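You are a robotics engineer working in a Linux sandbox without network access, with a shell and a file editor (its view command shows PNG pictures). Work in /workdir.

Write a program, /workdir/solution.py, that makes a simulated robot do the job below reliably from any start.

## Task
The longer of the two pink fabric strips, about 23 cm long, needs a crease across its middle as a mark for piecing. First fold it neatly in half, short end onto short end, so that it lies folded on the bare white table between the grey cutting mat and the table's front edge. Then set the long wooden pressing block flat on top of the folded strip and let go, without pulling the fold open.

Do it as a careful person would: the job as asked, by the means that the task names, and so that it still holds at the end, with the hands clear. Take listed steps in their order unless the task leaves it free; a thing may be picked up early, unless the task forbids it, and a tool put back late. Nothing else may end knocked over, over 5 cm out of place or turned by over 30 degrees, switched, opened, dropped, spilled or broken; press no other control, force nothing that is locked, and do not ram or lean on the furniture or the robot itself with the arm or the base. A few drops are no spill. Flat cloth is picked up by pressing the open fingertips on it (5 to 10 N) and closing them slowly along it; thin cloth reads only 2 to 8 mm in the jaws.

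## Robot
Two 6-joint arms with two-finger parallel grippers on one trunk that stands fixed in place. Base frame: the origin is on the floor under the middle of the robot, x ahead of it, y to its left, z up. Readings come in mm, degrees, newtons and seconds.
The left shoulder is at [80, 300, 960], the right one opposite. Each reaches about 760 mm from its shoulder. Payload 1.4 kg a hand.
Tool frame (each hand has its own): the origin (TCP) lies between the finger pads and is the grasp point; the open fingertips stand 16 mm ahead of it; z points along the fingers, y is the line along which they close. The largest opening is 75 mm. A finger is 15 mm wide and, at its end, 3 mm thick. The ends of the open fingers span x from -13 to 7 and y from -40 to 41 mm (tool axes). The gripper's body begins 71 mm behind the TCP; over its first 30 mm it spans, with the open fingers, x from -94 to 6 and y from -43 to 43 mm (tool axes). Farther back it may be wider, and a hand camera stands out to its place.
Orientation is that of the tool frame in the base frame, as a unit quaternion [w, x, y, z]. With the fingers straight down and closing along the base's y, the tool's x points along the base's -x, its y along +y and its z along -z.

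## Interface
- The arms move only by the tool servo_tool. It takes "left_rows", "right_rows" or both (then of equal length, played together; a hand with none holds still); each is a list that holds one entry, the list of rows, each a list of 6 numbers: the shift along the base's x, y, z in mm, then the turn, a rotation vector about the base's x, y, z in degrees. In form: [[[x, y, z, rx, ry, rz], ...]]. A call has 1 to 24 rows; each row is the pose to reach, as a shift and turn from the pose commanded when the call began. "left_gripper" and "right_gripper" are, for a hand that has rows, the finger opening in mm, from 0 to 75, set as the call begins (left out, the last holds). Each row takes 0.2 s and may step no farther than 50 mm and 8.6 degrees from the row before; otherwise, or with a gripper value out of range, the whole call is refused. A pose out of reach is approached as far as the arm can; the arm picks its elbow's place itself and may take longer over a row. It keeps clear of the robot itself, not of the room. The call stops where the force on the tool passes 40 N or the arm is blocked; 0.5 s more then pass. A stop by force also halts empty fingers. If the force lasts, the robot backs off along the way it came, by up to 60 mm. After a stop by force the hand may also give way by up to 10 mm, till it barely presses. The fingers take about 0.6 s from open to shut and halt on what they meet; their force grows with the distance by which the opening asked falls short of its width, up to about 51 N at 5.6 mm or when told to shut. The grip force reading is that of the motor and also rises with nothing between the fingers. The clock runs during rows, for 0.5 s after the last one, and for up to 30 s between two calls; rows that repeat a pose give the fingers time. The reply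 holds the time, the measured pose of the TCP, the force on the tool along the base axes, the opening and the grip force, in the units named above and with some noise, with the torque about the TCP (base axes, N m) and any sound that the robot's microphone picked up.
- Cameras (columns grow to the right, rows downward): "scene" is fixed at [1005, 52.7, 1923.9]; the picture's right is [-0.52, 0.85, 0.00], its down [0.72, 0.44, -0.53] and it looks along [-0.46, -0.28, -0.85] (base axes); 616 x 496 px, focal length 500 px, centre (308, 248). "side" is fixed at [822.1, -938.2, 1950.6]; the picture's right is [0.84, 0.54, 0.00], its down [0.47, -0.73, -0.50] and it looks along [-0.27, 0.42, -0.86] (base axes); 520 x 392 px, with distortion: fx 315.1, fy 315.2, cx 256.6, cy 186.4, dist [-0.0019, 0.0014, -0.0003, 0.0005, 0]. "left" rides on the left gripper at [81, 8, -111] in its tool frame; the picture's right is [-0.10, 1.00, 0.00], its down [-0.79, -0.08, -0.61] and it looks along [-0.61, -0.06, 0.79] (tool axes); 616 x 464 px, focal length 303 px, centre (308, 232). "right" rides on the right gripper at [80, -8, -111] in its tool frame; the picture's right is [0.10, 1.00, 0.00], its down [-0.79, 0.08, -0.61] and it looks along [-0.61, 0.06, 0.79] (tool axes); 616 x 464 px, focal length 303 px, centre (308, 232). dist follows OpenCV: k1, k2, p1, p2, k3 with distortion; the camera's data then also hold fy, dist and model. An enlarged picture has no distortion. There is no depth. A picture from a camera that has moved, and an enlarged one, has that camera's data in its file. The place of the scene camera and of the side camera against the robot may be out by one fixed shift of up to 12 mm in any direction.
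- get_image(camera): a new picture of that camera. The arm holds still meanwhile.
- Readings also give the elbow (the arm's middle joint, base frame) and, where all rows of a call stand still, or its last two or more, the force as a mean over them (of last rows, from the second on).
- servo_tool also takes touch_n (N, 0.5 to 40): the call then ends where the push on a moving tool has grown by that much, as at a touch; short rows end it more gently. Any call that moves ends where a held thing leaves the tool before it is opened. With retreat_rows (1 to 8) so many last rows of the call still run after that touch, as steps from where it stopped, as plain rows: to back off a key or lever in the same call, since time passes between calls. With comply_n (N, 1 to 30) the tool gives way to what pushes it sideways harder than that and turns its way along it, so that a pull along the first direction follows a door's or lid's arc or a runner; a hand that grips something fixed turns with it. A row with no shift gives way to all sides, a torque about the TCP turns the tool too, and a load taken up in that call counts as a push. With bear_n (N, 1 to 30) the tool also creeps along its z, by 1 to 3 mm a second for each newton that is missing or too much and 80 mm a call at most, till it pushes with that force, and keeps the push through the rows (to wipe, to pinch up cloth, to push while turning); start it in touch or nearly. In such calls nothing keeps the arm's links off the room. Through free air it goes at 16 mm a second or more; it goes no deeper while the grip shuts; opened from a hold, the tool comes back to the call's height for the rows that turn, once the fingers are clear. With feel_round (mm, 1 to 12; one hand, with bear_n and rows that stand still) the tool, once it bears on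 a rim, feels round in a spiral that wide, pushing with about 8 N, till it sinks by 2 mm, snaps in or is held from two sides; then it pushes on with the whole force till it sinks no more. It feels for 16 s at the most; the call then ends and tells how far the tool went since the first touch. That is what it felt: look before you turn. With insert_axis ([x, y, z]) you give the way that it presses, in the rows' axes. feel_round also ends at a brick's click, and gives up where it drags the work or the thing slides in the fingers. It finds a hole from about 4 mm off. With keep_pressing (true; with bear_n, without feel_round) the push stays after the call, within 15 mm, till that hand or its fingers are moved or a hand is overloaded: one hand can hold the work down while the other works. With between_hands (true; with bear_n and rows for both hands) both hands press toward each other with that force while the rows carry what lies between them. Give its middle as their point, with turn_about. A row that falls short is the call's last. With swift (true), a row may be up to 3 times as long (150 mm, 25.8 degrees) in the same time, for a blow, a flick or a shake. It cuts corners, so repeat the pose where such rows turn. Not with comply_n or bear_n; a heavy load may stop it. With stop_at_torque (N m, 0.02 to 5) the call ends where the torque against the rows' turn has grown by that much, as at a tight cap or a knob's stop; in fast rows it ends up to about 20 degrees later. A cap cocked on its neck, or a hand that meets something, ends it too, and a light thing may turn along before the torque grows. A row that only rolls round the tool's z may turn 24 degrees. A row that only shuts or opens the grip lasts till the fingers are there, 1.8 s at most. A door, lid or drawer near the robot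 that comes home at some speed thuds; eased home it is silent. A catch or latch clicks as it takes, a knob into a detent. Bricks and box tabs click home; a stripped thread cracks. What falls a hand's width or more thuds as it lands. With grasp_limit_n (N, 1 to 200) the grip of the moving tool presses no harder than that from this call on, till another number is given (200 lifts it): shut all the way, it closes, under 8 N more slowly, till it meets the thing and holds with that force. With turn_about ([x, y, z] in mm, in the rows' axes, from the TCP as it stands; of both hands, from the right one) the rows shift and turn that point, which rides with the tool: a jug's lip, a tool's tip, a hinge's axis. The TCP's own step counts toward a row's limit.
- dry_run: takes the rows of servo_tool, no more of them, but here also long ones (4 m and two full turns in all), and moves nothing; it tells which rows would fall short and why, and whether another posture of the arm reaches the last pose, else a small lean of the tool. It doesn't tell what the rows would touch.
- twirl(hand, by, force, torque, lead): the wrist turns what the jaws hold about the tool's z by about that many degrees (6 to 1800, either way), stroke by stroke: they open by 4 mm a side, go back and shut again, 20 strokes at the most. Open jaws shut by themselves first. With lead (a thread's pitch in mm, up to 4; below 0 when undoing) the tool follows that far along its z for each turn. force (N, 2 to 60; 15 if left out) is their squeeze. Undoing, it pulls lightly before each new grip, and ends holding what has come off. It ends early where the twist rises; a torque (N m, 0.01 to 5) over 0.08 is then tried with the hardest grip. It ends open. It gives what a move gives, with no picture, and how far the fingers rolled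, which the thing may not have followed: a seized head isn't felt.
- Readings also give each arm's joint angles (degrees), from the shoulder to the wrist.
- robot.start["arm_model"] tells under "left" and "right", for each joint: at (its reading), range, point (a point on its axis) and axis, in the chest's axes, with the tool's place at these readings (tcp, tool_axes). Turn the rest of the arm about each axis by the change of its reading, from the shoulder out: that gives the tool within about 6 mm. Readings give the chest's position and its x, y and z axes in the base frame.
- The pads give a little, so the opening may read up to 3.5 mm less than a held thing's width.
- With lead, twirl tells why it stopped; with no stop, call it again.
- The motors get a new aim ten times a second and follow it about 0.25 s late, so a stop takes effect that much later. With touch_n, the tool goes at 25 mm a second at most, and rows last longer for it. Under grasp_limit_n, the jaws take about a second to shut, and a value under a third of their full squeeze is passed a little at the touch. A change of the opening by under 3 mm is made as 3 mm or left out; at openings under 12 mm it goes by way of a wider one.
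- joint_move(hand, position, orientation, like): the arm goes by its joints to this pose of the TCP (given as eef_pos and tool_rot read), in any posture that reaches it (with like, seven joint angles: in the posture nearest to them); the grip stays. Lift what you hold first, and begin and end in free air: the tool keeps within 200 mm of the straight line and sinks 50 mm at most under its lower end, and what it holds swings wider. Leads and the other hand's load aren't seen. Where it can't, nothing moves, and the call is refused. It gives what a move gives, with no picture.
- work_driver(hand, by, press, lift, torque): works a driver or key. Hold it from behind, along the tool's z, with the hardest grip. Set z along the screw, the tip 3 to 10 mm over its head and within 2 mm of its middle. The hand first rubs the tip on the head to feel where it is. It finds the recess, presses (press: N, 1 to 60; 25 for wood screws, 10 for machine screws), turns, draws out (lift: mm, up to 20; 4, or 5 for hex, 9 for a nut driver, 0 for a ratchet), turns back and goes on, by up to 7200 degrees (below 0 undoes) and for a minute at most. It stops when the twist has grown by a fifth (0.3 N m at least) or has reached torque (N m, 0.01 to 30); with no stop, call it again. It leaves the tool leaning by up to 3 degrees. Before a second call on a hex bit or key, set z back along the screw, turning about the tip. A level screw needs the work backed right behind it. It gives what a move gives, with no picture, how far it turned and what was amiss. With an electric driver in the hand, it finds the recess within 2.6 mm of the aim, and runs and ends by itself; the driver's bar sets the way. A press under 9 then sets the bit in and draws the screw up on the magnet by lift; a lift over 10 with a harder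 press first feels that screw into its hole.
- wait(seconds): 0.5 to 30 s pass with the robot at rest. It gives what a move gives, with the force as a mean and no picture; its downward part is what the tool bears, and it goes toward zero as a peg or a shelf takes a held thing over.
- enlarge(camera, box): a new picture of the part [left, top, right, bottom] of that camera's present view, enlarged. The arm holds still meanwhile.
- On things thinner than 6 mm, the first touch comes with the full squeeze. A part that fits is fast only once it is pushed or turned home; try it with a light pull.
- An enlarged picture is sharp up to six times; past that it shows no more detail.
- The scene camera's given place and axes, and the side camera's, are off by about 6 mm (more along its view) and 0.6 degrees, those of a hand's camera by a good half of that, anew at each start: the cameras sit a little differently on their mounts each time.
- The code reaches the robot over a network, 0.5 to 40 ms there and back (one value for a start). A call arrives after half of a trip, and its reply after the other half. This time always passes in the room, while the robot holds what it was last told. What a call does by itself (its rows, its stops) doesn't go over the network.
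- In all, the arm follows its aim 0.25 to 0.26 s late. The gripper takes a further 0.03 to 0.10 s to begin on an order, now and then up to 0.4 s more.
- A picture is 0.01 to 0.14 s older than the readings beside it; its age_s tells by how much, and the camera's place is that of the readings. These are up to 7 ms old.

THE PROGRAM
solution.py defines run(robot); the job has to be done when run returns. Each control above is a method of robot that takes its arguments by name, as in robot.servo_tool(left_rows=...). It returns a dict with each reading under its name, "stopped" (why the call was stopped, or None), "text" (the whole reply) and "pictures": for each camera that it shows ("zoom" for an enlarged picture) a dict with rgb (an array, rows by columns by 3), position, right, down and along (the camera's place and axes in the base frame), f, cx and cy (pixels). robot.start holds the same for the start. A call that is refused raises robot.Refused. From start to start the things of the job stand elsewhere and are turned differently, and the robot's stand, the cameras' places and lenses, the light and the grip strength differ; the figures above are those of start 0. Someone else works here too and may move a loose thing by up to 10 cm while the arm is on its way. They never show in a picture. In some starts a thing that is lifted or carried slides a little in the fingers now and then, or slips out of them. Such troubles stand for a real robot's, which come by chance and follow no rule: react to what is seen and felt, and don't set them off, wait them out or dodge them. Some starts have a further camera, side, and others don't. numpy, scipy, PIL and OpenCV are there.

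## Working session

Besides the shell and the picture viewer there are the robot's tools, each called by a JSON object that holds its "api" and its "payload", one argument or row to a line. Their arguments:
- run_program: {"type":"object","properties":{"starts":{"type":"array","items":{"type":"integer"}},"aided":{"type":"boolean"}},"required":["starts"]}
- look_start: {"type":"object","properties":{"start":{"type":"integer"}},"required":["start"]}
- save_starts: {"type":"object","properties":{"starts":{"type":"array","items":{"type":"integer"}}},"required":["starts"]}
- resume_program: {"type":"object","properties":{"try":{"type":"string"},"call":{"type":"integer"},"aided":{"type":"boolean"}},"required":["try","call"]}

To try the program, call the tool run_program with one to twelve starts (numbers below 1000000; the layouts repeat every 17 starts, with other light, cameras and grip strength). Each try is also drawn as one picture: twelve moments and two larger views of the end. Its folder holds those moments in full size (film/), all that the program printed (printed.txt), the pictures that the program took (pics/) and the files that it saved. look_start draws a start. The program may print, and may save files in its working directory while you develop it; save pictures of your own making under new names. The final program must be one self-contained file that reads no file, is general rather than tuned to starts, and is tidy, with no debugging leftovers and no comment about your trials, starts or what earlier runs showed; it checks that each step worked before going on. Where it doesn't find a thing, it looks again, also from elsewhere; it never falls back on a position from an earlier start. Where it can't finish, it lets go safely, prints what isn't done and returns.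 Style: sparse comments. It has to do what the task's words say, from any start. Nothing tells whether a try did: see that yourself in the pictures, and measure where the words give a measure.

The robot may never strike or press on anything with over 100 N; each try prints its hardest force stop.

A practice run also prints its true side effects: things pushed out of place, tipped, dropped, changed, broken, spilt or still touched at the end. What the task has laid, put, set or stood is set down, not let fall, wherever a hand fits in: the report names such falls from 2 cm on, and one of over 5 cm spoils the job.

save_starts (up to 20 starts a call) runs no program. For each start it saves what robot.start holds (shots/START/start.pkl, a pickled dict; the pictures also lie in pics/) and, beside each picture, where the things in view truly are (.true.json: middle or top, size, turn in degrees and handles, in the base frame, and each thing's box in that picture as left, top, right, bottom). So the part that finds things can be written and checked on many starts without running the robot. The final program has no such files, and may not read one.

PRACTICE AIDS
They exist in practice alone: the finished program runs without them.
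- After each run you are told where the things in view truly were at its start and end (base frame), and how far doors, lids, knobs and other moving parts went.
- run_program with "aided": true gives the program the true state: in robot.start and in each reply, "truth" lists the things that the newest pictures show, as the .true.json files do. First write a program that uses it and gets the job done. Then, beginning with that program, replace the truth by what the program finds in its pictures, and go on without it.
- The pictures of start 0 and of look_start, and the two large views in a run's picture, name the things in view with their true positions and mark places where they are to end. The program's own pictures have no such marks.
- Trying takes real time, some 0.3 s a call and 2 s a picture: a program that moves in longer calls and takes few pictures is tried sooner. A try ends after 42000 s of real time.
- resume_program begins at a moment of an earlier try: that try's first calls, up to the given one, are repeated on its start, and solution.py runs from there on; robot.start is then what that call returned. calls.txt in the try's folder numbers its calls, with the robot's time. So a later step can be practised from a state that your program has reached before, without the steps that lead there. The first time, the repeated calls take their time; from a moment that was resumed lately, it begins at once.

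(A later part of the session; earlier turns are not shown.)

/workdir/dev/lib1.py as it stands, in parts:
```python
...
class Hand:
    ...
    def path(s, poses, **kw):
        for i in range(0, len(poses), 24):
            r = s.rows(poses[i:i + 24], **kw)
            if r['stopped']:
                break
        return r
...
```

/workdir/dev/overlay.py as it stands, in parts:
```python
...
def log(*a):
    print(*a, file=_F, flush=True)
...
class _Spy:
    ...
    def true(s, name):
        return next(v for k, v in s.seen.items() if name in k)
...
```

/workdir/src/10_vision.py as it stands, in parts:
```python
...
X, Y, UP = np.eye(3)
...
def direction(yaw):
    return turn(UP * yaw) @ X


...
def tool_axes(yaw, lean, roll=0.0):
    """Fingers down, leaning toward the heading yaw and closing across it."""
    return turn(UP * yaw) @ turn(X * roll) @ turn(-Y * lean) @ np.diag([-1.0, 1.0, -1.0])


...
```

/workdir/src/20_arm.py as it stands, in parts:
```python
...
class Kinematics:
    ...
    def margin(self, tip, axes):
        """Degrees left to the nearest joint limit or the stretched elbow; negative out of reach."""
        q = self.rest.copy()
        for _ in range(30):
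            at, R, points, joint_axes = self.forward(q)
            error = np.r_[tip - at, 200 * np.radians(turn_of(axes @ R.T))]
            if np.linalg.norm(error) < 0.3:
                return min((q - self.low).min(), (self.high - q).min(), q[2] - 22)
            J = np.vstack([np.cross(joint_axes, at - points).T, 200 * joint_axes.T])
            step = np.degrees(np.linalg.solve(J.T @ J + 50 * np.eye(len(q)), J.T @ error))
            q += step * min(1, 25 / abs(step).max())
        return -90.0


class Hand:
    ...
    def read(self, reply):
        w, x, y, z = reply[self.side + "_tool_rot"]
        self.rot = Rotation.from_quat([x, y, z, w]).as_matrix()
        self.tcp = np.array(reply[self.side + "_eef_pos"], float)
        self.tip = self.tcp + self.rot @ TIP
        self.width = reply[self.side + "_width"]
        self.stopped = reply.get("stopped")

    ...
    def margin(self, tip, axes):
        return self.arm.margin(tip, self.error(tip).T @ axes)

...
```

```bash
cd /workdir && for s in 212 205; do echo == $s; grep -n "TRUE long\|TRUE wood\|^> fit_far\|^> pinch\|overhang\|^> inspect\|g=[67]" runs/012_start$s/log.txt | cut -c1-150 | head -34; done; python3 - <<'E'
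import cv2,pickle,numpy as np,re
ims=[]
for s in (204,209,210,212,213,214,205,217):
    P=pickle.load(open(f'/workdir/runs/012_start{s}/pics.pkl','rb'))
    L=open(f'/workdir/runs/012_start{s}/log.txt').read()
    n=int(re.findall(r'#(\d+) get_image right',L.split('> inspect_fold')[0])[-1])
    i=[k for k,p in enumerate(P) if p[0]==n][0]
    im=np.vstack([P[i-1][1]['rgb'][60:280,150:450],P[i][1]['rgb'][0:220,150:450]])[...,::-1].copy()
    cv2.putText(im,str(s),(4,16),0,.6,(0,0,255),1); ims.append(im)
cv2.imwrite('/workdir/tmp/m.png',cv2.resize(np.vstack([np.hstack(ims[:4]),np.hstack(ims[4:])]),None,fx=1.4,fy=1.4))
E
```

```text
== 212
2:    TRUE long pink ([[458, -486, 880], [520, -475, 880], [482, -254, 880], [420, -257, 880]], 880)
3:    TRUE wooden pr ([443, -65, 900], 87, 0)
32:    TRUE long pink ([[458, -486, 880], [521, -475, 880], [482, -254, 880], [419, -257, 880]], 880)
36:  #16 t=13.4 r n=8 d=[0. 0. 0. 0. 0. 0.] g=6.0 b=7.0 tcp=[484.6, -470.0, 896.9] F=[3.56, -1.43, 8.63] w=5.9/0.0  
37:    TRUE long pink ([[465, -490, 881], [517, -480, 882], [482, -261, 880], [420, -265, 880]], 889)
38:> pinch -> 1.61 ends=([488.6, -480.9, 880.1], [449.1, -254.3, 880.1]) skew=[ 2.6  0.1 -0.1] tip=[ 488.2 -469.7  881.3]
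40:    TRUE long pink ([[452, -474, 911], [509, -467, 907], [484, -255, 880], [421, -255, 880]], 914)
42:    TRUE long pink ([[445, -383, 968], [501, -377, 965], [483, -254, 880], [421, -255, 880]], 968)
44:> fit_far_end -> True ends=([482.7, -481.9, 880.1], [452.4, -253.9, 880.1]) skew=[ 2.6  0.1 -0.1] tip=[ 471.7 -367.   961.7]
46:    TRUE long pink ([[433, -323, 930], [489, -318, 926], [483, -254, 880], [421, -255, 880]], 930)
48:> fit_far_end -> True ends=([483.9, -482.0, 880.1], [453.8, -253.9, 880.1]) skew=[ 2.6  0.1 -0.1] tip=[ 460.9 -308.   923.8]
50:    TRUE long pink ([[434, -298, 905], [487, -293, 902], [483, -254, 880], [421, -255, 880]], 905)
52:    TRUE long pink ([[432, -296, 900], [487, -292, 898], [483, -254, 880], [421, -255, 880]], 900)
54:    TRUE long pink ([[432, -297, 900], [487, -292, 898], [483, -254, 880], [421, -255, 880]], 900)
55:> overhang -> -10.05 
57:    TRUE long pink ([[431, -287, 902], [483, -283, 899], [483, -254, 880], [421, -255, 880]], 902)
59:> overhang -> -3.79 
61:    TRUE long pink ([[430, -284, 901], [482, -280, 897], [483, -254, 880], [421, -255, 880]], 901)
63:    TRUE long pink ([[432, -283, 901], [484, -279, 898], [484, -254, 880], [421, -255, 880]], 901)
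65:> overhang -> 0.46 
67:    TRUE long pink ([[424, -258, 890], [485, -252, 890], [483, -254, 880], [421, -255, 880]], 893)
72:> overhang -> 0.74 
73:> inspect_fold -> ([461.3, -310.9, 880.1], [-0.1, 1.0, 0.0], 0.74, 0) 
76:  #34 t=32.4 r n=1 d=[0.  0.  6.7 0.  0.  0. ] g=75.0 b=None tcp=[480.3, -287.8, 968.6] F=[-1.9, 0.8, -0.3] w=74.9/0.0  
78:    TRUE wooden pr ([500, -120, 900], 88, 0)
96:    TRUE wooden pr ([499, -120, 900], 88, 0)
99:    TRUE wooden pr ([500, -116, 900], 88, 0)
104:    TRUE long pink ([[431, -362, 890], [470, -409, 890], [467, -409, 880], [433, -357, 880]], 893)
105:    TRUE wooden pr ([469, -299, 901], 97, 1)
107:    TRUE long pink ([[433, -371, 890], [464, -424, 890], [462, -423, 880], [435, -367, 880]], 893)
108:    TRUE wooden pr ([466, -312, 900], 97, 1)
110:    TRUE long pink ([[432, -374, 890], [462, -427, 890], [460, -427, 880], [435, -370, 880]], 893)
111:    TRUE wooden pr ([465, -316, 900], 97, 0)
116:    TRUE wooden pr ([465, -316, 900], 97, 1)
== 205
2:    TRUE long pink ([[458, -436, 880], [520, -425, 880], [482, -204, 880], [420, -207, 880]], 880)
3:    TRUE wooden pr ([414, -69, 900], 110, 0)
32:    TRUE long pink ([[458, -436, 880], [521, -425, 880], [482, -204, 880], [420, -207, 880]], 880)
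36:  #16 t=13.3 r n=8 d=[0. 0. 0. 0. 0. 0.] g=7.0 b=7.0 tcp=[485.1, -421.1, 896.3] F=[5.76, -1.57, 9.47] w=6.4/1.2  
37:    TRUE long pink ([[466, -440, 882], [518, -431, 881], [482, -211, 880], [419, -215, 880]], 889)
38:> pinch -> 0.47 ends=([489.3, -431.6, 879.3], [451.6, -204.7, 879.3]) skew=[ 1.6 -0.5 -4.3] tip=[ 488.5 -420.3  880.7]
40:    TRUE long pink ([[451, -424, 911], [507, -419, 909], [484, -207, 880], [422, -207, 880]], 912)
42:    TRUE long pink ([[446, -333, 969], [502, -325, 967], [484, -207, 880], [422, -207, 880]], 969)
44:> fit_far_end -> True ends=([480.5, -434.7, 879.3], [453.7, -206.3, 879.3]) skew=[ 1.6 -0.5 -4.3] tip=[ 471.9 -317.4  962.4]
46:    TRUE long pink ([[434, -276, 932], [492, -270, 930], [484, -207, 880], [422, -207, 880]], 932)
48:> fit_far_end -> True ends=([480.1, -435.3, 879.3], [453.7, -206.8, 879.3]) skew=[ 1.6 -0.5 -4.3] tip=[ 461.6 -262.2  925.7]
50:    TRUE long pink ([[435, -249, 907], [488, -242, 907], [484, -207, 880], [422, -207, 880]], 907)
52:    TRUE long pink ([[428, -246, 894], [486, -244, 896], [484, -207, 880], [422, -207, 880]], 896)
54:> overhang -> -12.04 
56:    TRUE long pink ([[430, -238, 899], [482, -232, 899], [484, -207, 880], [422, -207, 880]], 899)
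58:    TRUE long pink ([[432, -237, 902], [486, -231, 902], [484, -207, 880], [422, -207, 880]], 902)
60:> overhang -> -3.42 
62:    TRUE long pink ([[432, -235, 901], [485, -230, 901], [484, -207, 880], [422, -207, 880]], 901)
64:    TRUE long pink ([[432, -234, 901], [485, -228, 901], [484, -207, 880], [422, -207, 880]], 901)
66:> overhang -> -0.12 
68:    TRUE long pink ([[425, -208, 890], [486, -202, 890], [484, -207, 880], [422, -207, 880]], 894)
73:> overhang -> 2.39 
74:> inspect_fold -> ([460.3, -263.9, 879.3], [-0.1, 1.0, 0.0], 2.39, 0) 
77:  #35 t=33.3 r n=1 d=[ 0.   0.  10.5  0.   0.   0. ] g=75.0 b=None tcp=[477.9, -244.0, 968.2] F=[-5.1, -0.3, -1.8] w=75.2/0.1  
96:    TRUE wooden pr ([413, -70, 900], 111, 0)
99:    TRUE wooden pr ([409, -72, 915], 111, 1)
101:    TRUE wooden pr ([411, -70, 921], 111, 1)
103:    TRUE wooden pr ([412, -69, 922], 110, 1)
106:    TRUE wooden pr ([422, -90, 900], 111, 0)
109:    TRUE long pink ([[434, -242, 890], [495, -235, 890], [493, -241, 880], [431, -241, 880]], 894)
110:    TRUE wooden pr ([438, -143, 900], 111, 0)
112:    TRUE long pink ([[441, -276, 890], [501, -268, 890], [500, -274, 880], [438, -275, 880]], 894)
113:    TRUE wooden pr ([446, -177, 900], 110, 0)
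116:    TRUE long pink ([[441, -278, 890], [501, -269, 890], [500, -275, 880], [438, -277, 880]], 894)
```

View /workdir/tmp/m.png

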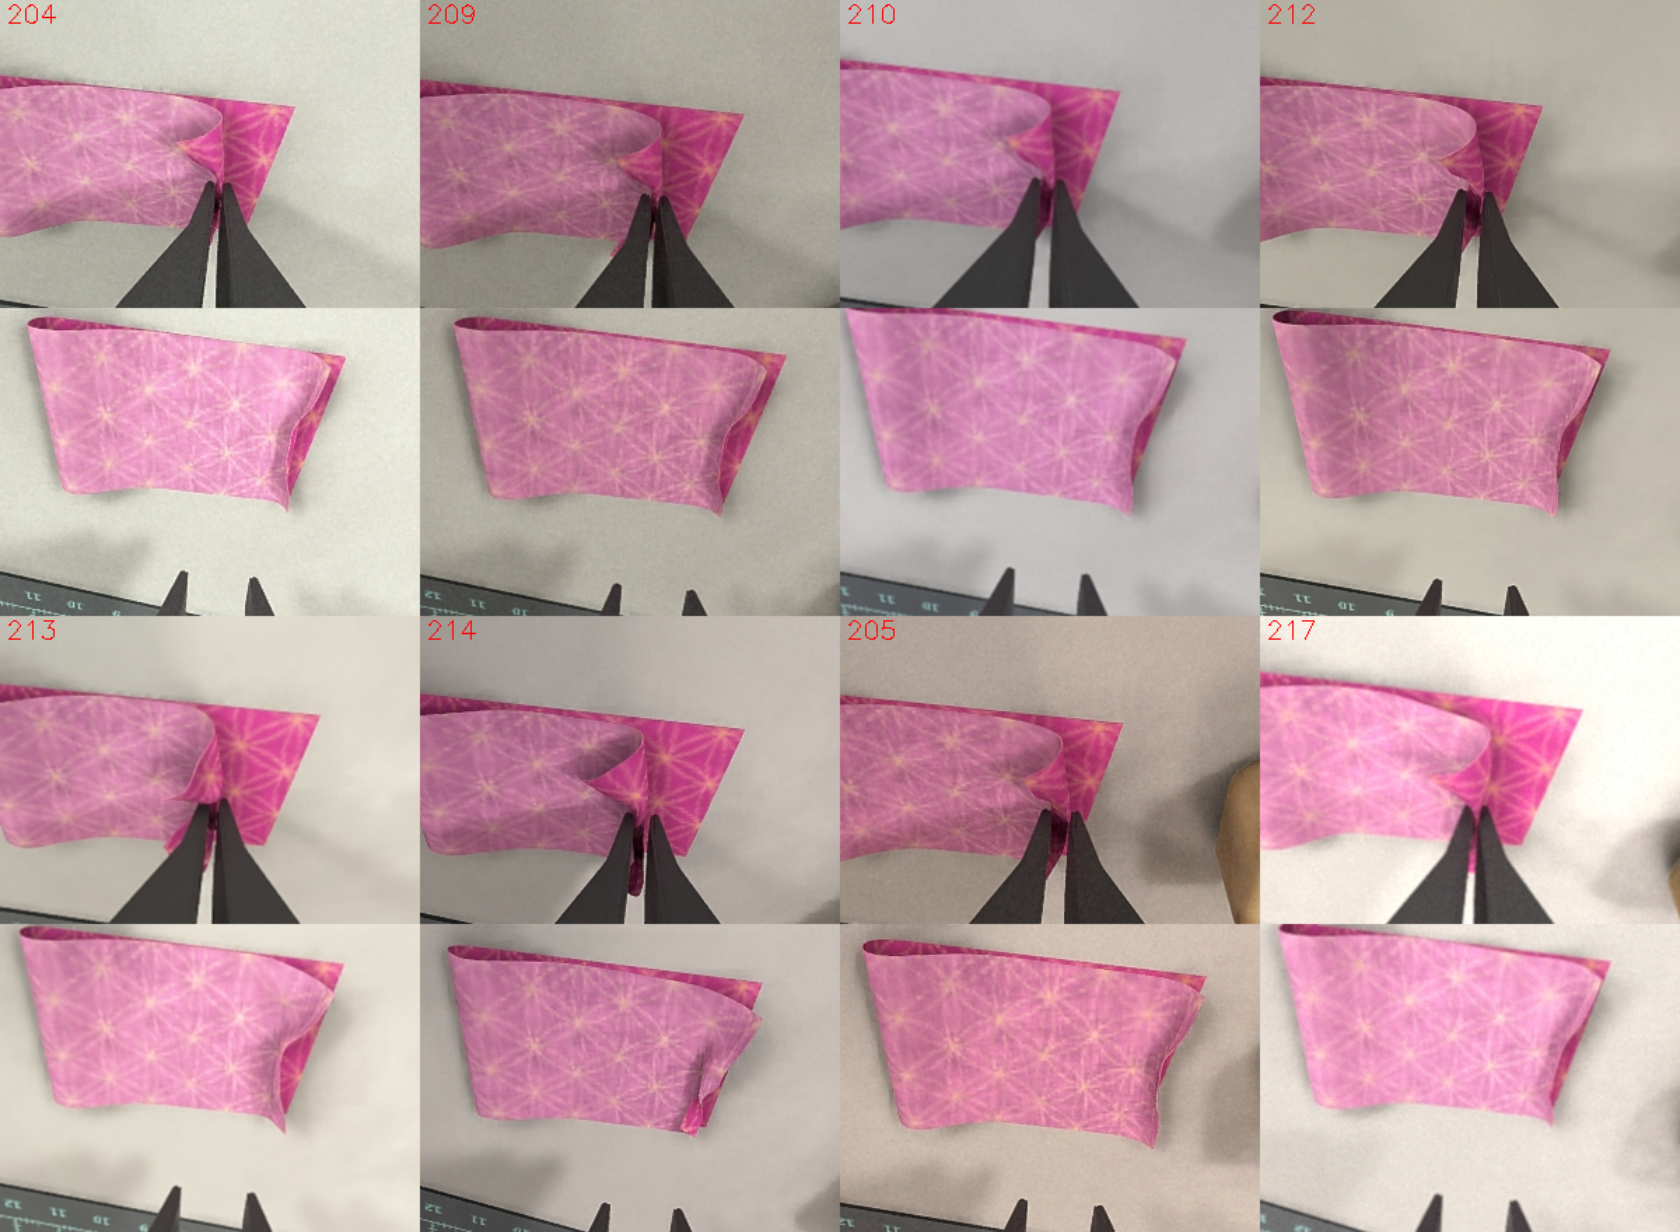

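```bash
cd /workdir && sed -n '77,118p' runs/012_start212/log.txt | cut -c1-250; echo; sed -n '93,122p' runs/012_start205/log.txt | cut -c1-250; echo; sed -n '/inspect_fold/,$p' runs/012_start210/log.txt | cut -c1-200
```

```text
  #35 t=35.8 r n=14 d=[-41.1 214.4   7.2  -3.2   4.7  78.5] g=None b=None tcp=[438.7, -75.8, 978.5] F=[-0.9, -0.7, 0.3] w=74.9/0.1  
    TRUE wooden pr ([500, -120, 900], 88, 0)
  #36 get_image right
> find_block -> ([502.9, -112.3, 877.4], 88.16, 0.99) 
  #37 t=37.5 r n=7 d=[ 63.6 -44.3 -17.3  -0.3   0.7   2.5] g=None b=None tcp=[464.5, -93.6, 970.5] F=[-10.8, -6.1, -5.8] w=74.9/0.2 REACH 
  #38 t=38.5 r n=4 d=[ 37.8 -26.5  -9.3   0.    0.6   0.9] g=None b=None tcp=[473.6, -100.2, 966.6] F=[-6.0, -3.4, -3.3] w=74.9/0.1 REACH 
  #39 get_image right
> find_block -> ([502.5, -113.2, 876.6], 88.22, 0.99) 
  #40 t=40.0 r n=4 d=[ 28.4 -17.8 -23.1   0.1   0.7   1. ] g=None b=None tcp=[498.8, -119.4, 943.5] F=[-7.8, -2.9, -2.5] w=74.9/0.0  
  #41 t=40.8 r n=1 d=[ 3.2  1.4 -0.   0.1  0.3  0.1] g=None b=None tcp=[498.8, -119.4, 943.6] F=[-5.3, -2.9, -2.4] w=74.9/0.0 REACH 
  #42 get_image right
> find_block -> ([501.6, -111.8, 876.9], 88.28, 0.98) 
  #43 t=41.8 r n=1 d=[2.3 2.7 0.2 0.1 0.3 0.3] g=None b=None tcp=[500.1, -117.3, 942.3] F=[-7.0, -2.8, -3.3] w=74.9/0.0  
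  #44 get_image right
> find_block -> ([501.3, -111.0, 877.1], 88.37, 0.99) 
  #45 t=43.5 r n=4 d=[  0.9   5.  -18.3  -0.3   0.2  -0.2] g=None b=None tcp=[505.6, -112.6, 927.3] F=[-8.9, -4.8, -1.2] w=74.9/0.1  
  #46 t=44.8 r n=4 d=[ -4.5   3.5 -21.3  -0.3   0.2  -0.2] g=None b=None tcp=[501.1, -110.1, 898.8] F=[8.4, 3.4, 1.6] w=74.9/0.0  
  #47 t=45.7 r n=2 d=[-0.   1.   7.2  0.3 -0.8  0.1] g=None b=None tcp=[500.7, -109.9, 901.2] F=[8.0, 2.6, 0.7] w=74.9/0.0  
  #48 t=47.7 r n=6 d=[0. 0. 0. 0. 0. 0.] g=0.0 b=None tcp=[499.3, -109.8, 901.0] F=[-1.09, -1.17, 0.15] w=60.5/53.9  
    TRUE wooden pr ([499, -120, 900], 88, 0)
> pick_block -> True 
  #49 t=49.7 r n=5 d=[ 0.  0. 26.  0.  0.  0.] g=None b=None tcp=[499.7, -108.8, 934.2] F=[-7.9, -3.5, -3.3] w=59.1/53.3  
    TRUE wooden pr ([500, -116, 900], 88, 0)
  #50 t=50.7 r n=2 d=[-0.4 -1.  -7.2 -0.4  0.6  0.2] g=None b=None tcp=[499.5, -108.9, 933.8] F=[-5.3, -2.4, -0.8] w=59.1/53.9  
  #51 t=51.6 r n=2 d=[-0.2 -0.9 -6.8 -0.5  0.8  0. ] g=None b=None tcp=[499.5, -109.0, 933.5] F=[-7.5, -3.2, 0.1] w=59.1/54.1  
  #52 get_image right
  #53 t=55.2 r n=15 d=[ -37.8 -204.    -6.6   -0.6    1.6    9.2] g=None b=None tcp=[468.2, -297.7, 932.0] F=[8.5, 5.0, 10.1] w=59.1/53.8  
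    TRUE long pink ([[431, -362, 890], [470, -409, 890], [467, -409, 880], [433, -357, 880]], 893)
    TRUE wooden pr ([469, -299, 901], 97, 1)
  #54 t=56.1 r n=2 d=[ -6.5 -15.3  -5.1  -1.7   1.7  -0.3] g=None b=None tcp=[465.2, -310.8, 931.5] F=[3.8, 3.1, 10.7] w=59.5/54.4  
    TRUE long pink ([[433, -371, 890], [464, -424, 890], [462, -423, 880], [435, -367, 880]], 893)
    TRUE wooden pr ([466, -312, 900], 97, 1)
  #55 t=56.9 r n=1 d=[-3.5 -2.2 -4.6 -0.7  1.2 -0.4] g=None b=None tcp=[464.0, -314.1, 931.1] F=[0.2, 3.6, 11.1] w=59.5/54.2  
    TRUE long pink ([[432, -374, 890], [462, -427, 890], [460, -427, 880], [435, -370, 880]], 893)
    TRUE wooden pr ([465, -316, 900], 97, 0)
  #56 get_image right
  #57 t=58.2 r n=4 d=[ -2.3   1.1 -18.2   0.3   0.9  -0.3] g=None b=None tcp=[464.1, -314.4, 929.9] F=[2.8, 3.7, 19.3] w=59.5/54.1  
  #58 t=59.6 r n=4 d=[ -2.4   1.4 -17.    0.4   1.8  -0.3] g=None b=None tcp=[464.4, -314.4, 928.5] F=[-2.8, 2.7, 23.5] w=59.5/54.1  
  #59 t=61.3 r n=6 d=[0. 0. 0. 0. 0. 0.] g=None b=4 tcp=[465.3, -314.4, 929.3] F=[-6.37, 3.45, 13.52] w=59.1/53.7  
    TRUE wooden pr ([465, -316, 900], 97, 1)
  #60 get_image right
  #61 t=63.1 r n=5 d=[0. 0. 0. 0. 0. 0.] g=75.0 b=None tcp=[457.7, -325.7, 901.5] F=[-0.9, 0.99, 2.03] w=74.9/0.1  

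  #47 t=44.8 r n=5 d=[ -2.6   0.5 -24.1  -0.7   0.6   0. ] g=None b=None tcp=[412.6, -53.5, 912.7] F=[1.7, 0.9, 2.1] w=75.2/0.1  
  #48 t=45.5 r n=1 d=[-0.1 -1.6 -5.6 -0.4  0.7 -0.3] g=None b=None tcp=[411.9, -54.9, 906.7] F=[-6.7, -5.1, -2.0] w=75.2/0.2  
  #49 t=47.5 r n=6 d=[0. 0. 0. 0. 0. 0.] g=0.0 b=None tcp=[412.3, -55.9, 905.7] F=[-2.31, -1.06, 0.35] w=60.8/52.1  
    TRUE wooden pr ([413, -70, 900], 111, 0)
> pick_block -> True 
  #50 t=49.0 r n=5 d=[ 0.  0. 26.  0. -0. -0.] g=None b=None tcp=[409.2, -58.9, 921.2] F=[-9.7, -6.4, -5.3] w=60.8/52.0  
    TRUE wooden pr ([409, -72, 915], 111, 1)
  #51 t=49.9 r n=2 d=[ 3.1  3.  10.5  0.9 -1.2  0.1] g=None b=None tcp=[410.7, -55.8, 927.2] F=[-4.2, -3.5, -6.5] w=60.8/51.9  
    TRUE wooden pr ([411, -70, 921], 111, 1)
  #52 t=50.6 r n=1 d=[ 1.6 -0.1  4.5  0.5 -0.7 -0.2] g=None b=None tcp=[411.4, -55.3, 928.3] F=[-3.5, -2.1, -6.0] w=60.8/52.8  
    TRUE wooden pr ([412, -69, 922], 110, 1)
  #53 get_image right
  #54 t=52.1 r n=16 d=[  49.5 -210.9    3.4    0.3   -0.   -13.4] g=None b=None tcp=[432.5, -116.2, 940.4] F=[1.4, 2.0, -0.7] w=0.0/38.2  stopped in row 5 (right hand): the held thing left the tool; the commanded pose is now the measured one
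    TRUE wooden pr ([422, -90, 900], 111, 0)
  #55 get_image right
  #56 t=57.5 r n=24 d=[  22.  -116.1  -17.6   -0.2    1.1   -6.9] g=None b=None tcp=[460.4, -220.7, 935.6] F=[-0.6, 2.6, 4.6] w=0.0/38.9  
    TRUE long pink ([[434, -242, 890], [495, -235, 890], [493, -241, 880], [431, -241, 880]], 894)
    TRUE wooden pr ([438, -143, 900], 111, 0)
  #57 t=59.4 r n=7 d=[  6.4 -33.9  -5.1  -0.1   0.3  -2. ] g=None b=None tcp=[467.4, -255.1, 935.3] F=[-0.8, 2.6, 5.9] w=0.0/38.5  
    TRUE long pink ([[441, -276, 890], [501, -268, 890], [500, -274, 880], [438, -275, 880]], 894)
    TRUE wooden pr ([446, -177, 900], 110, 0)
  #58 t=60.9 r n=5 d=[ -6.5 -11.1 -17.6  -1.9   3.1  -0.4] g=None b=None tcp=[467.2, -256.2, 934.4] F=[-2.5, 5.3, 12.6] w=0.0/39.1  
  #59 t=62.6 r n=6 d=[0. 0. 0. 0. 0. 0.] g=None b=4 tcp=[467.2, -257.2, 934.9] F=[-5.91, 3.55, 8.94] w=0.0/39.0  
    TRUE long pink ([[441, -278, 890], [501, -269, 890], [500, -275, 880], [438, -277, 880]], 894)
    TRUE wooden pr ([446, -178, 900], 110, 0)
  #60 get_image right
  #61 t=64.8 r n=5 d=[0. 0. 0. 0. 0. 0.] g=75.0 b=None tcp=[477.6, -268.6, 937.4] F=[-0.97, 2.33, 9.37] w=74.8/0.0  
    TRUE long pink ([[427, -300, 890], [484, -280, 892], [483, -284, 880], [423, -300, 880]], 894)
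    TRUE wooden pr ([435, -193, 900], 102, 0)
  #62 get_image right

> inspect_fold -> ([462.6, -262.5, 881.5], [-0.1, 1.0, 0.0], -0.18, 0) 
> fold_strip -> ([462.6, -262.5, 881.5], [-0.1, 1.0, 0.0], -0.18, 0) 
> plan_grasp -> (right, 80.74, 10, 0, 0) 
  #33 t=32.0 r n=1 d=[0.  0.  8.9 0.  0.  0. ] g=75.0 b=None tcp=[482.7, -241.5, 972.1] F=[-3.9, -0.4, -1.1] w=74.5/0.1  
  #34 t=35.1 r n=13 d=[-49.7 188.6   7.4  -3.    2.4  73.4] g=None b=None tcp=[434.5, -53.6, 981.6] F=[6.1, 3.7, 3.1] w=74.5/0.0  
    TRUE wooden pr ([467, 57, 900], -99, 0)
  #35 get_image right
> find_block -> ([463.2, 68.4, 885.2], -98.11, 0.83) 
  #36 t=36.4 r n=10 d=[ 25.9 105.6 -12.7   0.5   0.3   1.3] g=None b=None tcp=[447.3, -27.1, 977.5] F=[-1.6, -2.8, -1.8] w=74.5/0.1 REACH 
  #37 t=37.1 r n=7 d=[13.1 79.1 -8.6 -1.5  2.8  0.6] g=None b=None tcp=[447.6, -23.7, 976.9] F=[1.5, 0.0, -0.2] w=74.5/0.0 REACH 
  #38 get_image right
> find_block -> ([461.9, 67.9, 885.6], -98.08, 0.85) 
  #39 t=38.0 r n=7 d=[ 12.   78.1 -24.6  -1.7   3.    0.7] g=None b=None tcp=[447.7, -20.6, 975.7] F=[-6.9, -5.7, -4.5] w=74.5/0.0 REACH 
  #40 t=38.7 r n=7 d=[ 11.9  75.  -23.4  -1.8   3.    0.5] g=None b=None tcp=[448.7, -16.4, 972.8] F=[-7.8, -5.8, -4.7] w=74.5/0.0 REACH 
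  #41 get_image right
> find_block -> ([461.9, 67.2, 885.1], -98.11, 0.85) 
  #42 t=39.6 r n=7 d=[ 10.8  70.1 -21.   -2.    3.1   0.6] g=None b=None tcp=[449.0, -12.9, 971.7] F=[1.1, 0.8, -0.5] w=74.5/0.0 REACH 
  #43 t=40.3 r n=6 d=[ 10.5  66.6 -19.9  -2.1   3.4   0.6] g=None b=None tcp=[449.4, -8.0, 968.9] F=[-6.2, -4.8, -3.9] w=74.5/0.1 REACH 
  #44 get_image right
> find_block -> ([462.2, 67.0, 885.2], -98.11, 0.86) 
  #45 t=41.2 r n=6 d=[ 10.4  61.5 -17.   -2.4   3.4   0.5] g=None b=None tcp=[449.0, -6.3, 967.8] F=[-6.2, -5.5, -4.7] w=74.5/0.0 REACH 
  #46 t=41.9 r n=6 d=[ 10.8  59.8 -15.9  -2.4   3.4   0.5] g=None b=None tcp=[449.8, -3.1, 965.9] F=[-6.1, -6.0, -4.2] w=74.5/0.2 REACH 
  #47 t=42.9 r n=12 d=[ 10.5  60.1 -34.   -2.5   3.5   0.5] g=None b=None tcp=[450.6, 1.9, 963.4] F=[-5.8, -6.1, -4.5] w=74.5/0.0 REACH 
  #48 t=43.8 r n=13 d=[ 10.2  58.2 -49.5  -2.9   3.8   0.5] g=None b=None tcp=[447.5, 4.8, 960.3] F=[-5.9, -5.8, -3.1] w=74.5/0.0 REACH 
  #49 t=44.7 r n=13 d=[ 13.3  55.3 -46.4  -2.6   3.3   0.5] g=None b=None tcp=[449.1, 9.6, 956.9] F=[1.4, 1.4, -0.2] w=74.5/0.0 REACH 
  #50 t=47.0 r n=6 d=[0. 0. 0. 0. 0. 0.] g=0.0 b=None tcp=[449.2, 9.8, 947.4] F=[0.08, -0.1, -1.4] w=0.0/41.8  
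> pick_block -> False 
cwd /workdir/runs/012_start210
cpu 1.7
```

```bash
cd /workdir && for s in 204 209 214 217; do echo == $s; sed -n '/^> plan_grasp/,/^> set_block/p' runs/012_start$s/log.txt | grep "TRUE\|plan_grasp\|find_block\|b=4\|g=0.0" | cut -c1-150; done; cat > tmp/t7.py <<'E'
import pickle,sys,numpy as np,re
sys.path.insert(0,'/workdir')
src=''.join(open(f'/workdir/src/{f}').read() for f in ('10_vision.py','20_arm.py'))
exec(src)
np.set_printoptions(precision=1,suppress=True)
for s in (204,209,214,217):
    st,R=pickle.load(open(f'/workdir/runs/012_start{s}/replies.pkl','rb'))
    print(s, [ (r['right_joint angles']) for r in R if 'right_width' in r and 55<r['right_width']<66][::7])
E
python3 tmp/t7.py
```

```text
== 204
> plan_grasp -> (right, 70.68, 18, 0, 0) 
> find_block -> ([447.8, 48.5, 879.8], 71.26, 0.92) 
> find_block -> ([449.5, 51.0, 880.7], 71.01, 0.97) 
> find_block -> ([448.8, 49.6, 881.2], 71.03, 0.98) 
  #44 t=43.1 r n=6 d=[0. 0. 0. 0. 0. 0.] g=0.0 b=None tcp=[448.3, 49.2, 910.7] F=[3.63, 2.73, 2.02] w=60.8/50.9  
    TRUE wooden pr ([442, 29, 914], 71, 2)
    TRUE wooden pr ([445, 32, 922], 71, 0)
    TRUE wooden pr ([445, 32, 919], 71, 0)
    TRUE wooden pr ([455, -266, 938], 101, 3)
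    TRUE wooden pr ([456, -273, 931], 101, 1)
    TRUE wooden pr ([453, -275, 915], 101, 1)
  #53 t=55.5 r n=6 d=[0. 0. 0. 0. 0. 0.] g=None b=4 tcp=[448.1, -261.2, 909.0] F=[6.8, -0.42, -1.79] w=60.8/51.1  
    TRUE long pink ([[411, -205, 881], [462, -199, 881], [471, -200, 880], [409, -203, 880]], 881)
    TRUE wooden pr ([449, -275, 901], 101, 1)
  #54 t=57.2 r n=6 d=[0. 0. 0. 0. 0. 0.] g=None b=4 tcp=[447.7, -261.2, 908.5] F=[6.77, -0.68, 2.4] w=60.8/51.3  
    TRUE wooden pr ([448, -275, 901], 101, 0)
== 209
> plan_grasp -> (right, 91.06, 34, 0, 0) 
    TRUE wooden pr ([461, -60, 900], 91, 0)
> find_block -> ([459.7, -49.4, 882.0], 91.88, 0.96) 
> find_block -> ([460.9, -53.9, 879.8], 90.80, 0.87) 
> find_block -> ([459.6, -52.3, 879.8], 91.10, 0.89) 
> find_block -> ([459.4, -52.5, 879.4], 91.22, 0.89) 
  #47 t=45.5 r n=6 d=[0. 0. 0. 0. 0. 0.] g=0.0 b=None tcp=[458.7, -58.5, 902.7] F=[-5.37, -2.23, -0.05] w=59.4/51.5  
    TRUE wooden pr ([460, -60, 900], 91, 0)
    TRUE wooden pr ([454, -63, 912], 91, 2)
    TRUE wooden pr ([458, -62, 916], 91, 2)
    TRUE wooden pr ([460, -60, 922], 91, 1)
    TRUE wooden pr ([459, -267, 945], 94, 3)
    TRUE wooden pr ([458, -268, 932], 94, 2)
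    TRUE wooden pr ([455, -269, 925], 94, 2)
    TRUE wooden pr ([456, -270, 916], 93, 1)
  #57 t=57.3 r n=6 d=[0. 0. 0. 0. 0. 0.] g=None b=4 tcp=[451.3, -273.2, 901.5] F=[5.33, -0.92, -0.1] w=59.4/50.9  
    TRUE long pink ([[417, -215, 882], [469, -209, 881], [474, -209, 880], [413, -211, 880]], 882)
    TRUE wooden pr ([451, -270, 901], 93, 1)
  #58 t=59.0 r n=6 d=[0. 0. 0. 0. 0. 0.] g=None b=4 tcp=[451.1, -273.3, 901.0] F=[5.2, -1.09, 2.26] w=59.4/50.9  
    TRUE long pink ([[416, -215, 881], [469, -209, 882], [475, -209, 880], [413, -211, 880]], 882)
    TRUE long pink ([[416, -215, 881], [469, -209, 881], [475, -208, 880], [413, -211, 880]], 881)
    TRUE wooden pr ([451, -270, 901], 94, 0)
== 214
> plan_grasp -> (right, 82.45, 26, 0, 0) 
    TRUE wooden pr ([462, 17, 900], 83, 0)
> find_block -> ([463.7, 22.4, 875.6], 83.92, 0.80) 
> find_block -> ([464.7, 19.3, 874.3], 83.51, 0.78) 
> find_block -> ([463.7, 18.3, 873.5], 83.65, 0.78) 
  #40 t=40.8 r n=6 d=[0. 0. 0. 0. 0. 0.] g=0.0 b=None tcp=[463.7, 16.8, 902.2] F=[-5.15, -3.96, -0.19] w=59.8/58.8  
    TRUE wooden pr ([461, 17, 900], 84, 0)
    TRUE wooden pr ([455, 14, 912], 84, 3)
    TRUE wooden pr ([458, 15, 913], 84, 2)
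    TRUE wooden pr ([460, 17, 920], 84, 0)
    TRUE wooden pr ([451, -215, 943], -46, 6)
    TRUE wooden pr ([457, -266, 942], -74, 6)
    TRUE wooden pr ([456, -277, 919], -75, 4)
    TRUE wooden pr ([456, -276, 925], -74, 3)
    TRUE long pink ([[416, -232, 893], [471, -240, 889], [472, -226, 880], [410, -235, 880]], 893)
    TRUE wooden pr ([455, -276, 916], -74, 3)
    TRUE long pink ([[415, -231, 890], [471, -239, 890], [472, -226, 880], [410, -235, 880]], 891)
    TRUE wooden pr ([456, -276, 913], -74, 3)
  #52 t=56.7 r n=6 d=[0. 0. 0. 0. 0. 0.] g=None b=4 tcp=[453.1, -277.4, 904.1] F=[5.25, 1.07, 0.24] w=59.8/58.7  
    TRUE long pink ([[412, -231, 881], [470, -235, 882], [472, -226, 880], [410, -235, 880]], 884)
    TRUE wooden pr ([454, -277, 903], -75, 2)
  #53 t=58.4 r n=6 d=[0. 0. 0. 0. 0. 0.] g=None b=4 tcp=[452.9, -277.6, 901.9] F=[5.73, 0.76, 2.17] w=59.8/58.7  
    TRUE long pink ([[412, -231, 880], [470, -235, 881], [472, -226, 880], [410, -235, 880]], 882)
    TRUE wooden pr ([454, -277, 901], -75, 1)
  #54 t=60.1 r n=6 d=[0. 0. 0. 0. 0. 0.] g=None b=4 tcp=[452.7, -277.9, 901.6] F=[5.62, 0.89, 3.49] w=59.8/59.0  
    TRUE long pink ([[412, -231, 880], [470, -235, 881], [472, -226, 880], [410, -235, 880]], 883)
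    TRUE wooden pr ([453, -277, 901], -75, 1)
    TRUE long pink ([[412, -231, 881], [470, -235, 881], [472, -227, 880], [410, -235, 880]], 881)
    TRUE wooden pr ([454, -278, 901], -74, 0)
== 217
> plan_grasp -> (right, 106.31, 10, 0, 0) 
> find_block -> ([385.7, -105.3, 874.4], 107.27, 0.98) 
> find_block -> ([385.4, -104.9, 874.8], 107.21, 0.98) 
> find_block -> ([385.6, -105.4, 874.7], 107.12, 0.99) 
  #43 t=43.6 r n=6 d=[0. 0. 0. 0. 0. 0.] g=0.0 b=None tcp=[386.8, -103.9, 904.5] F=[0.95, 0.01, 2.11] w=60.5/51.3  
    TRUE wooden pr ([389, -99, 900], 106, 0)
    TRUE wooden pr ([386, -98, 912], 107, 3)
    TRUE wooden pr ([387, -97, 919], 107, 2)
    TRUE wooden pr ([388, -97, 920], 107, 2)
    TRUE wooden pr ([417, -249, 931], -25, 4)
    TRUE wooden pr ([433, -298, 932], -69, 5)
    TRUE wooden pr ([433, -303, 917], -71, 4)
    TRUE wooden pr ([432, -303, 922], -70, 4)
    TRUE wooden pr ([430, -303, 914], -70, 3)
    TRUE long pink ([[389, -267, 889], [448, -251, 888], [447, -253, 880], [386, -266, 880]], 892)
    TRUE wooden pr ([431, -302, 911], -70, 3)
  #55 t=59.4 r n=6 d=[0. 0. 0. 0. 0. 0.] g=None b=4 tcp=[432.9, -307.4, 905.9] F=[7.61, 0.39, -0.17] w=60.5/50.4  
    TRUE long pink ([[387, -266, 881], [445, -246, 880], [447, -253, 880], [386, -265, 880]], 882)
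    TRUE wooden pr ([429, -300, 901], -70, 1)
  #56 t=61.1 r n=6 d=[0. 0. 0. 0. 0. 0.] g=None b=4 tcp=[432.9, -307.4, 905.3] F=[6.42, -0.02, 2.54] w=60.5/49.6  
    TRUE long pink ([[387, -266, 880], [445, -246, 881], [447, -253, 880], [386, -265, 880]], 881)
  #57 t=62.8 r n=6 d=[0. 0. 0. 0. 0. 0.] g=None b=4 tcp=[432.8, -307.5, 905.0] F=[6.06, 0.07, 3.38] w=60.5/50.5  
    TRUE long pink ([[387, -266, 881], [445, -246, 881], [447, -253, 880], [386, -265, 880]], 881)
    TRUE wooden pr ([429, -300, 901], -71, 0)
204 [[41.1, 56.3, 0.0, 36.9, 69.7, 80.0, -29.4], [4.0, 26.9, 0.0, 86.2, 68.1, 71.5, -98.5]]
209 [[25.3, 34.6, 0.0, 78.2, 51.4, 60.4, -62.0], [-3.9, 30.1, 0.0, 81.7, 72.1, 57.3, -98.6]]
214 [[35.9, 53.1, 0.0, 44.8, 67.8, 72.1, -47.5], [8.3, 28.8, 0.0, 79.9, 70.3, 116.7, 79.8]]
217 [[33.2, 31.5, 0.0, 80.7, 70.8, 80.9, -71.9], [-3.1, 30.2, 0.0, 77.2, 75.6, 100.2, 68.7]]
```

```bash
cd /workdir && cat > tmp/t8.py <<'E'
import pickle,sys,numpy as np,json,glob
exec(''.join(open(f'/workdir/src/{f}').read() for f in ('10_vision.py','20_arm.py')))
np.set_printoptions(precision=1,suppress=True)
st=pickle.load(open('shots/0/start.pkl','rb'))
print(st['arm_model']['right']['range'], st['arm_model']['left']['range'])
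for n in range(17):
    f=glob.glob(f'shots/{n}/**/*scene*.true.json',recursive=True)[0]
    d=json.load(open(f)); d=d if isinstance(d,list) else d['things']
    s=pickle.load(open(f'shots/{n}/start.pkl','rb'))
    print(n,[(o['centre'][:2],o['yaw']) for o in d if 'clapper' in o['name']], s['left_eef_pos'], s['right_eef_pos'])
f=glob.glob(f'shots/0/**/*side*.true.json',recursive=True)[0]
for o in json.load(open(f)): print(o['name'],o.get('centre',o.get('top')),o.get('size'),o.get('yaw'))
E
python3 tmp/t8.py | cut -c1-200
```

```text
[[-148.0, 173.0], [-88.0, 118.0], [0.0, 0.0], [2.0, 175.0], [-88.0, 88.0], [2.0, 178.0], [-118.0, 118.0]] [[-148.0, 173.0], [-88.0, 118.0], [0.0, 0.0], [2.0, 175.0], [-88.0, 88.0], [2.0, 178.0], [-118
0 [([446.0, 33.0], 71.0)] [305.4, 300.2, 1033.2] [237.5, -462.1, 1034.6]
1 [([414.0, -69.0], 110.0)] [308.9, 302.8, 1032.5] [237.0, -462.2, 1034.4]
2 [([396.0, -117.0], -15.0)] [305.8, 302.3, 1033.0] [235.3, -460.5, 1034.0]
3 [([422.0, -86.0], -86.0)] [306.5, 299.8, 1033.2] [235.4, -462.3, 1034.2]
4 [([492.0, -92.0], -103.0)] [305.9, 299.8, 1033.1] [236.7, -463.9, 1034.8]
5 [([500.0, -15.0], 92.0)] [306.5, 301.3, 1033.0] [237.0, -463.8, 1034.4]
6 [([435.0, -34.0], -99.0)] [306.0, 299.8, 1033.3] [236.5, -463.5, 1034.9]
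7 [([467.0, -68.0], -92.0)] [306.0, 302.4, 1033.4] [237.4, -461.1, 1034.1]
8 [([443.0, -65.0], 87.0)] [305.3, 298.4, 1031.8] [236.2, -463.2, 1034.4]
9 [([438.0, 1.0], -72.0)] [318.3, 300.3, 1033.2] [234.7, -461.0, 1034.1]
10 [([473.0, -34.0], 83.0)] [305.8, 299.0, 1032.8] [237.8, -460.9, 1033.8]
11 [([372.0, -133.0], 99.0)] [305.7, 299.0, 1033.4] [235.6, -461.1, 1034.2]
12 [([400.0, -48.0], -165.0)] [308.2, 299.1, 1033.2] [236.7, -463.3, 1034.5]
13 [([388.0, -99.0], 107.0)] [305.7, 300.7, 1033.3] [235.3, -459.4, 1034.2]
14 [([417.0, -139.0], -112.0)] [305.4, 300.5, 1033.2] [237.3, -463.5, 1035.0]
15 [([450.0, -65.0], -23.0)] [305.5, 300.8, 1033.1] [236.9, -462.6, 1034.4]
16 [([438.0, -96.0], 175.0)] [306.0, 300.1, 1033.3] [236.7, -462.8, 1034.5]Traceback (most recent call last):
  File "/workdir/tmp/t8.py", line 12, in <module>
    for o in json.load(open(f)): print(o['name'],o.get('centre',o.get('top')),o.get('size'),o.get('yaw'))
                                       ~^^^^^^^^
TypeError: string indices must be integers, not 'str'
```

View /workdir/start0/pics/000_side.png

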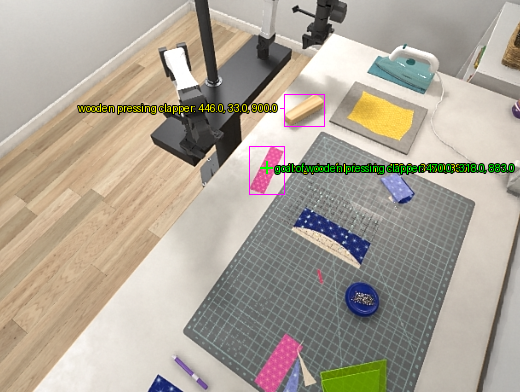

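```bash
cd /workdir && cat > tmp/t8.py <<'E'
import pickle,sys,numpy as np,json,glob,time
exec(''.join(open(f'/workdir/src/{f}').read() for f in ('10_vision.py','20_arm.py')).replace("return min((q - self.low)","self.q=q; return min((q - self.low)"))
np.set_printoptions(precision=1,suppress=True,linewidth=200)
st=pickle.load(open('shots/0/start.pkl','rb'))
K=Kinematics(st,'right'); print(K.points,K.axes,K.tip)
t=time.time()
for yaw in (95,100,105,110,115):
  for lean in (10,26,40):
    print(yaw,lean,[ (round(K.margin(np.array([433,-303,893+h]),tool_axes(yaw,lean))),K.q.round().tolist()) for h in (0,45)])
print((time.time()-t)/30)
E
python3 tmp/t8.py | cut -c1-200; grep -h "inspect_fold\|^> pinch" runs/012_start21[47]/log.txt | cut -c1-170
```

```text
[[  60.  -300.1  919.2]
 [  76.2 -311.9  960.1]
 [  81.2 -315.6 1224. ]
 [ 280.5 -461.5 1275. ]
 [ 312.7 -485.1 1201.2]
 [ 281.  -461.9 1165.7]] [[ 0.   0.   1. ]
 [ 0.6  0.8  0. ]
 [ 0.6  0.8  0. ]
 [ 0.6  0.8  0. ]
 [-0.8  0.6 -0. ]
 [ 0.  -0.  -1. ]] [ 237.6 -462.3 1018.5]
95 10 [(22, [1.0, 23.0, 91.0, 66.0, 80.0, -94.0]), (12, [1.0, 22.0, 82.0, 76.0, 80.0, -94.0])]
95 26 [(15, [-7.0, 27.0, 88.0, 71.0, 65.0, -103.0]), (7, [-7.0, 26.0, 79.0, 81.0, 65.0, -103.0])]
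95 40 [(5, [-13.0, 32.0, 83.0, 79.0, 52.0, -113.0]), (-1, [-13.0, 31.0, 75.0, 89.0, 52.0, -113.0])]
100 10 [(19, [1.0, 24.0, 91.0, 67.0, 80.0, -99.0]), (11, [1.0, 22.0, 82.0, 77.0, 80.0, -99.0])]
100 26 [(10, [-6.0, 28.0, 86.0, 74.0, 65.0, -108.0]), (4, [-6.0, 27.0, 77.0, 84.0, 65.0, -108.0])]
100 40 [(0, [-12.0, 35.0, 79.0, 84.0, 54.0, -118.0]), (-5, [-12.0, 34.0, 71.0, 93.0, 54.0, -118.0])]
105 10 [(14, [1.0, 24.0, 91.0, 68.0, 80.0, -104.0]), (10, [1.0, 22.0, 82.0, 78.0, 80.0, -104.0])]
105 26 [(5, [-6.0, 29.0, 84.0, 77.0, 66.0, -113.0]), (1, [-6.0, 29.0, 75.0, 87.0, 66.0, -113.0])]
105 40 [(-6, [-12.0, 37.0, 75.0, 88.0, 55.0, -124.0]), (-10, [-12.0, 37.0, 66.0, 98.0, 55.0, -124.0])]
110 10 [(9, [1.0, 24.0, 91.0, 69.0, 81.0, -109.0]), (9, [1.0, 22.0, 82.0, 78.0, 81.0, -109.0])]
110 26 [(-1, [-6.0, 31.0, 82.0, 80.0, 67.0, -119.0]), (-1, [-6.0, 30.0, 73.0, 89.0, 67.0, -119.0])]
110 40 [(-11, [-11.0, 40.0, 72.0, 92.0, 57.0, -129.0]), (-14, [-11.0, 39.0, 62.0, 102.0, 57.0, -129.0])]
115 10 [(4, [1.0, 24.0, 91.0, 69.0, 81.0, -114.0]), (4, [1.0, 23.0, 82.0, 79.0, 81.0, -114.0])]
115 26 [(-6, [-6.0, 32.0, 80.0, 82.0, 68.0, -124.0]), (-6, [-6.0, 31.0, 71.0, 92.0, 68.0, -124.0])]
115 40 [(-15, [-11.0, 42.0, 68.0, 96.0, 59.0, -133.0]), (-18, [-11.0, 42.0, 58.0, 106.0, 59.0, -133.0])]
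0.0008922815322875977
> pinch -> 2.63 ends=([488.7, -427.4, 878.7], [450.4, -200.7, 878.7]) skew=[ 1.7 -3.3 -2.1] tip=[ 488.1 -410.6  881.1]
> inspect_fold -> ([457.2, -285.0, 878.7], [-0.3, 1.0, 0.0], 3.09, 0) 
> pinch -> 2.27 ends=([489.7, -424.1, 877.9], [450.5, -197.5, 877.9]) skew=[ 0.6 -6.2  1.4] tip=[ 490.5 -411.4  879.5]
> inspect_fold -> ([434.9, -312.2, 877.9], [-0.3, 0.9, 0.0], -0.90, 0) 
```

```bash
cd /workdir && cat > tmp/t8.py <<'E'
import pickle,sys,numpy as np,json,glob,time
exec(''.join(open(f'/workdir/src/{f}').read() for f in ('10_vision.py','20_arm.py')))
from multiprocessing import Pool
st=pickle.load(open('shots/0/start.pkl','rb'))
K={s:Kinematics(st,s) for s in ('left','right')}
def ok(k,x,y,yaw,leans,offs,rolls):
    for lean,off,roll,flip in product(leans,offs,rolls,(0,180)):
        ax=tool_axes(yaw+flip,lean,roll); tip=np.array([x,y,893.])+off*direction(yaw+flip)
        if all(k.margin(p,ax)>2 for p in (tip,tip+36*UP,tip-ax[:,2]*40/-ax[2,2])): return True
    return False
def cell(a):
    x,y,yaw=a
    L=(10,18,26,34,42)
    if ok(K['right'],x,y,yaw,L,(0,-15),(0,)): return 'R'
    if ok(K['left'],x,y,yaw,L,(0,-15),(0,)): return 'L'
    if ok(K['right'],x,y,yaw,L,(-15,-30),(0,-8,8)): return 'r'
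    if ok(K['left'],x,y,yaw,L,(-15,-30),(0,-8,8)): return 'l'
    return '.'
xs=range(360,601,20); ys=range(120,-201,-40); yaws=(0,30,45,68,80,92,100,110,135,157)
with Pool() as p: out=dict(zip(product(xs,ys,yaws),p.map(cell,list(product(xs,ys,yaws)),20)))
print('     '+''.join(f'{w:<15}' for w in yaws))
for y in ys: print(f'{y:4} '+'  '.join(''.join(out[x,y,w] for x in xs) for w in yaws))
E
nproc; OMP_NUM_THREADS=1 python3 tmp/t8.py
```

```text
2
     0              30             45             68             80             92             100            110            135            157            
 120 RRRRRRRLLLLLL  RRRRRRRRRRLLL  RRRRRRRRRRLrl  RRRRRRRRRrr..  RRRRRRRRrr...  RRRRRRLLLLll.  RRRRRLLLLLLLl  RRRRLLLLLLLLL  LLLLLLLLLLLLL  LLLLLLLLLLLLL
  80 RRRRRRRRRRLLL  RRRRRRRRRRRRr  RRRRRRRRRRRRr  RRRRRRRRRRrr.  RRRRRRRRRrr..  RRRRRRRRLLll.  RRRRRRLLLLLLl  RRRRRLLLLLLLL  LLLLLLLLLLLLL  RRRLLLLLLLLLL
  40 RRRRRRRRRRRRL  RRRRRRRRRRRRR  RRRRRRRRRRRRR  RRRRRRRRRRRrr  RRRRRRRRRRrr.  RRRRRRRRLLll.  RRRRRRRLLLLll  RRRRRLLLLLLLL  RLLLLLLLLLLLL  RRRRRRRLLLLLL
   0 RRRRRRRRRRRRR  RRRRRRRRRRRRR  RRRRRRRRRRRRR  RRRRRRRRRRRRr  RRRRRRRRRRRrr  RRRRRRRRRLrl.  RRRRRRRRLLLll  RRRRRRLLLLLLl  RRRLLLLLLLLLL  RRRRRRRRRRLLL
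 -40 RRRRRRRRRRRRR  RRRRRRRRRRRRR  RRRRRRRRRRRRR  RRRRRRRRRRRRR  RRRRRRRRRRRrr  RRRRRRRRRRr..  RRRRRRRRLLll.  RRRRRRLLLLLll  RRRRRLLLLLLLL  RRRRRRRRRRRRL
 -80 RRRRRRRRRRRRR  RRRRRRRRRRRRR  RRRRRRRRRRRRR  RRRRRRRRRRRRR  RRRRRRRRRRRRr  RRRRRRRRRRrr.  RRRRRRRRLrl..  RRRRRRLLLLll.  RRRRRRRRRLLLl  RRRRRRRRRRRRR
-120 RRRRRRRRRRRRR  RRRRRRRRRRRRR  RRRRRRRRRRRRR  RRRRRRRRRRRRR  RRRRRRRRRRRRr  RRRRRRRRRrrr.  RRRRRRRRrr...  RRRRRRLLLrl..  RRRRRRRRRRRrr  RRRRRRRRRRRRR
-160 RRRRRRRRRRRRR  RRRRRRRRRRRRR  RRRRRRRRRRRRR  RRRRRRRRRRRRR  RRRRRRRRRRRRr  RRRRRRRRRrr..  RRRRRRRrrr...  RRRRRRRLrr...  RRRRRRRRRRRRR  RRRRRRRRRRRRR
-200 RRRRRRRRRRRRR  RRRRRRRRRRRRR  RRRRRRRRRRRRR  RRRRRRRRRRRRR  RRRRRRRRRRRrr  RRRRRRRRrrr..  RRRRRRRRrrr..  RRRRRRRRrrr..  RRRRRRRRRRRRR  RRRRRRRRRRRRR
```

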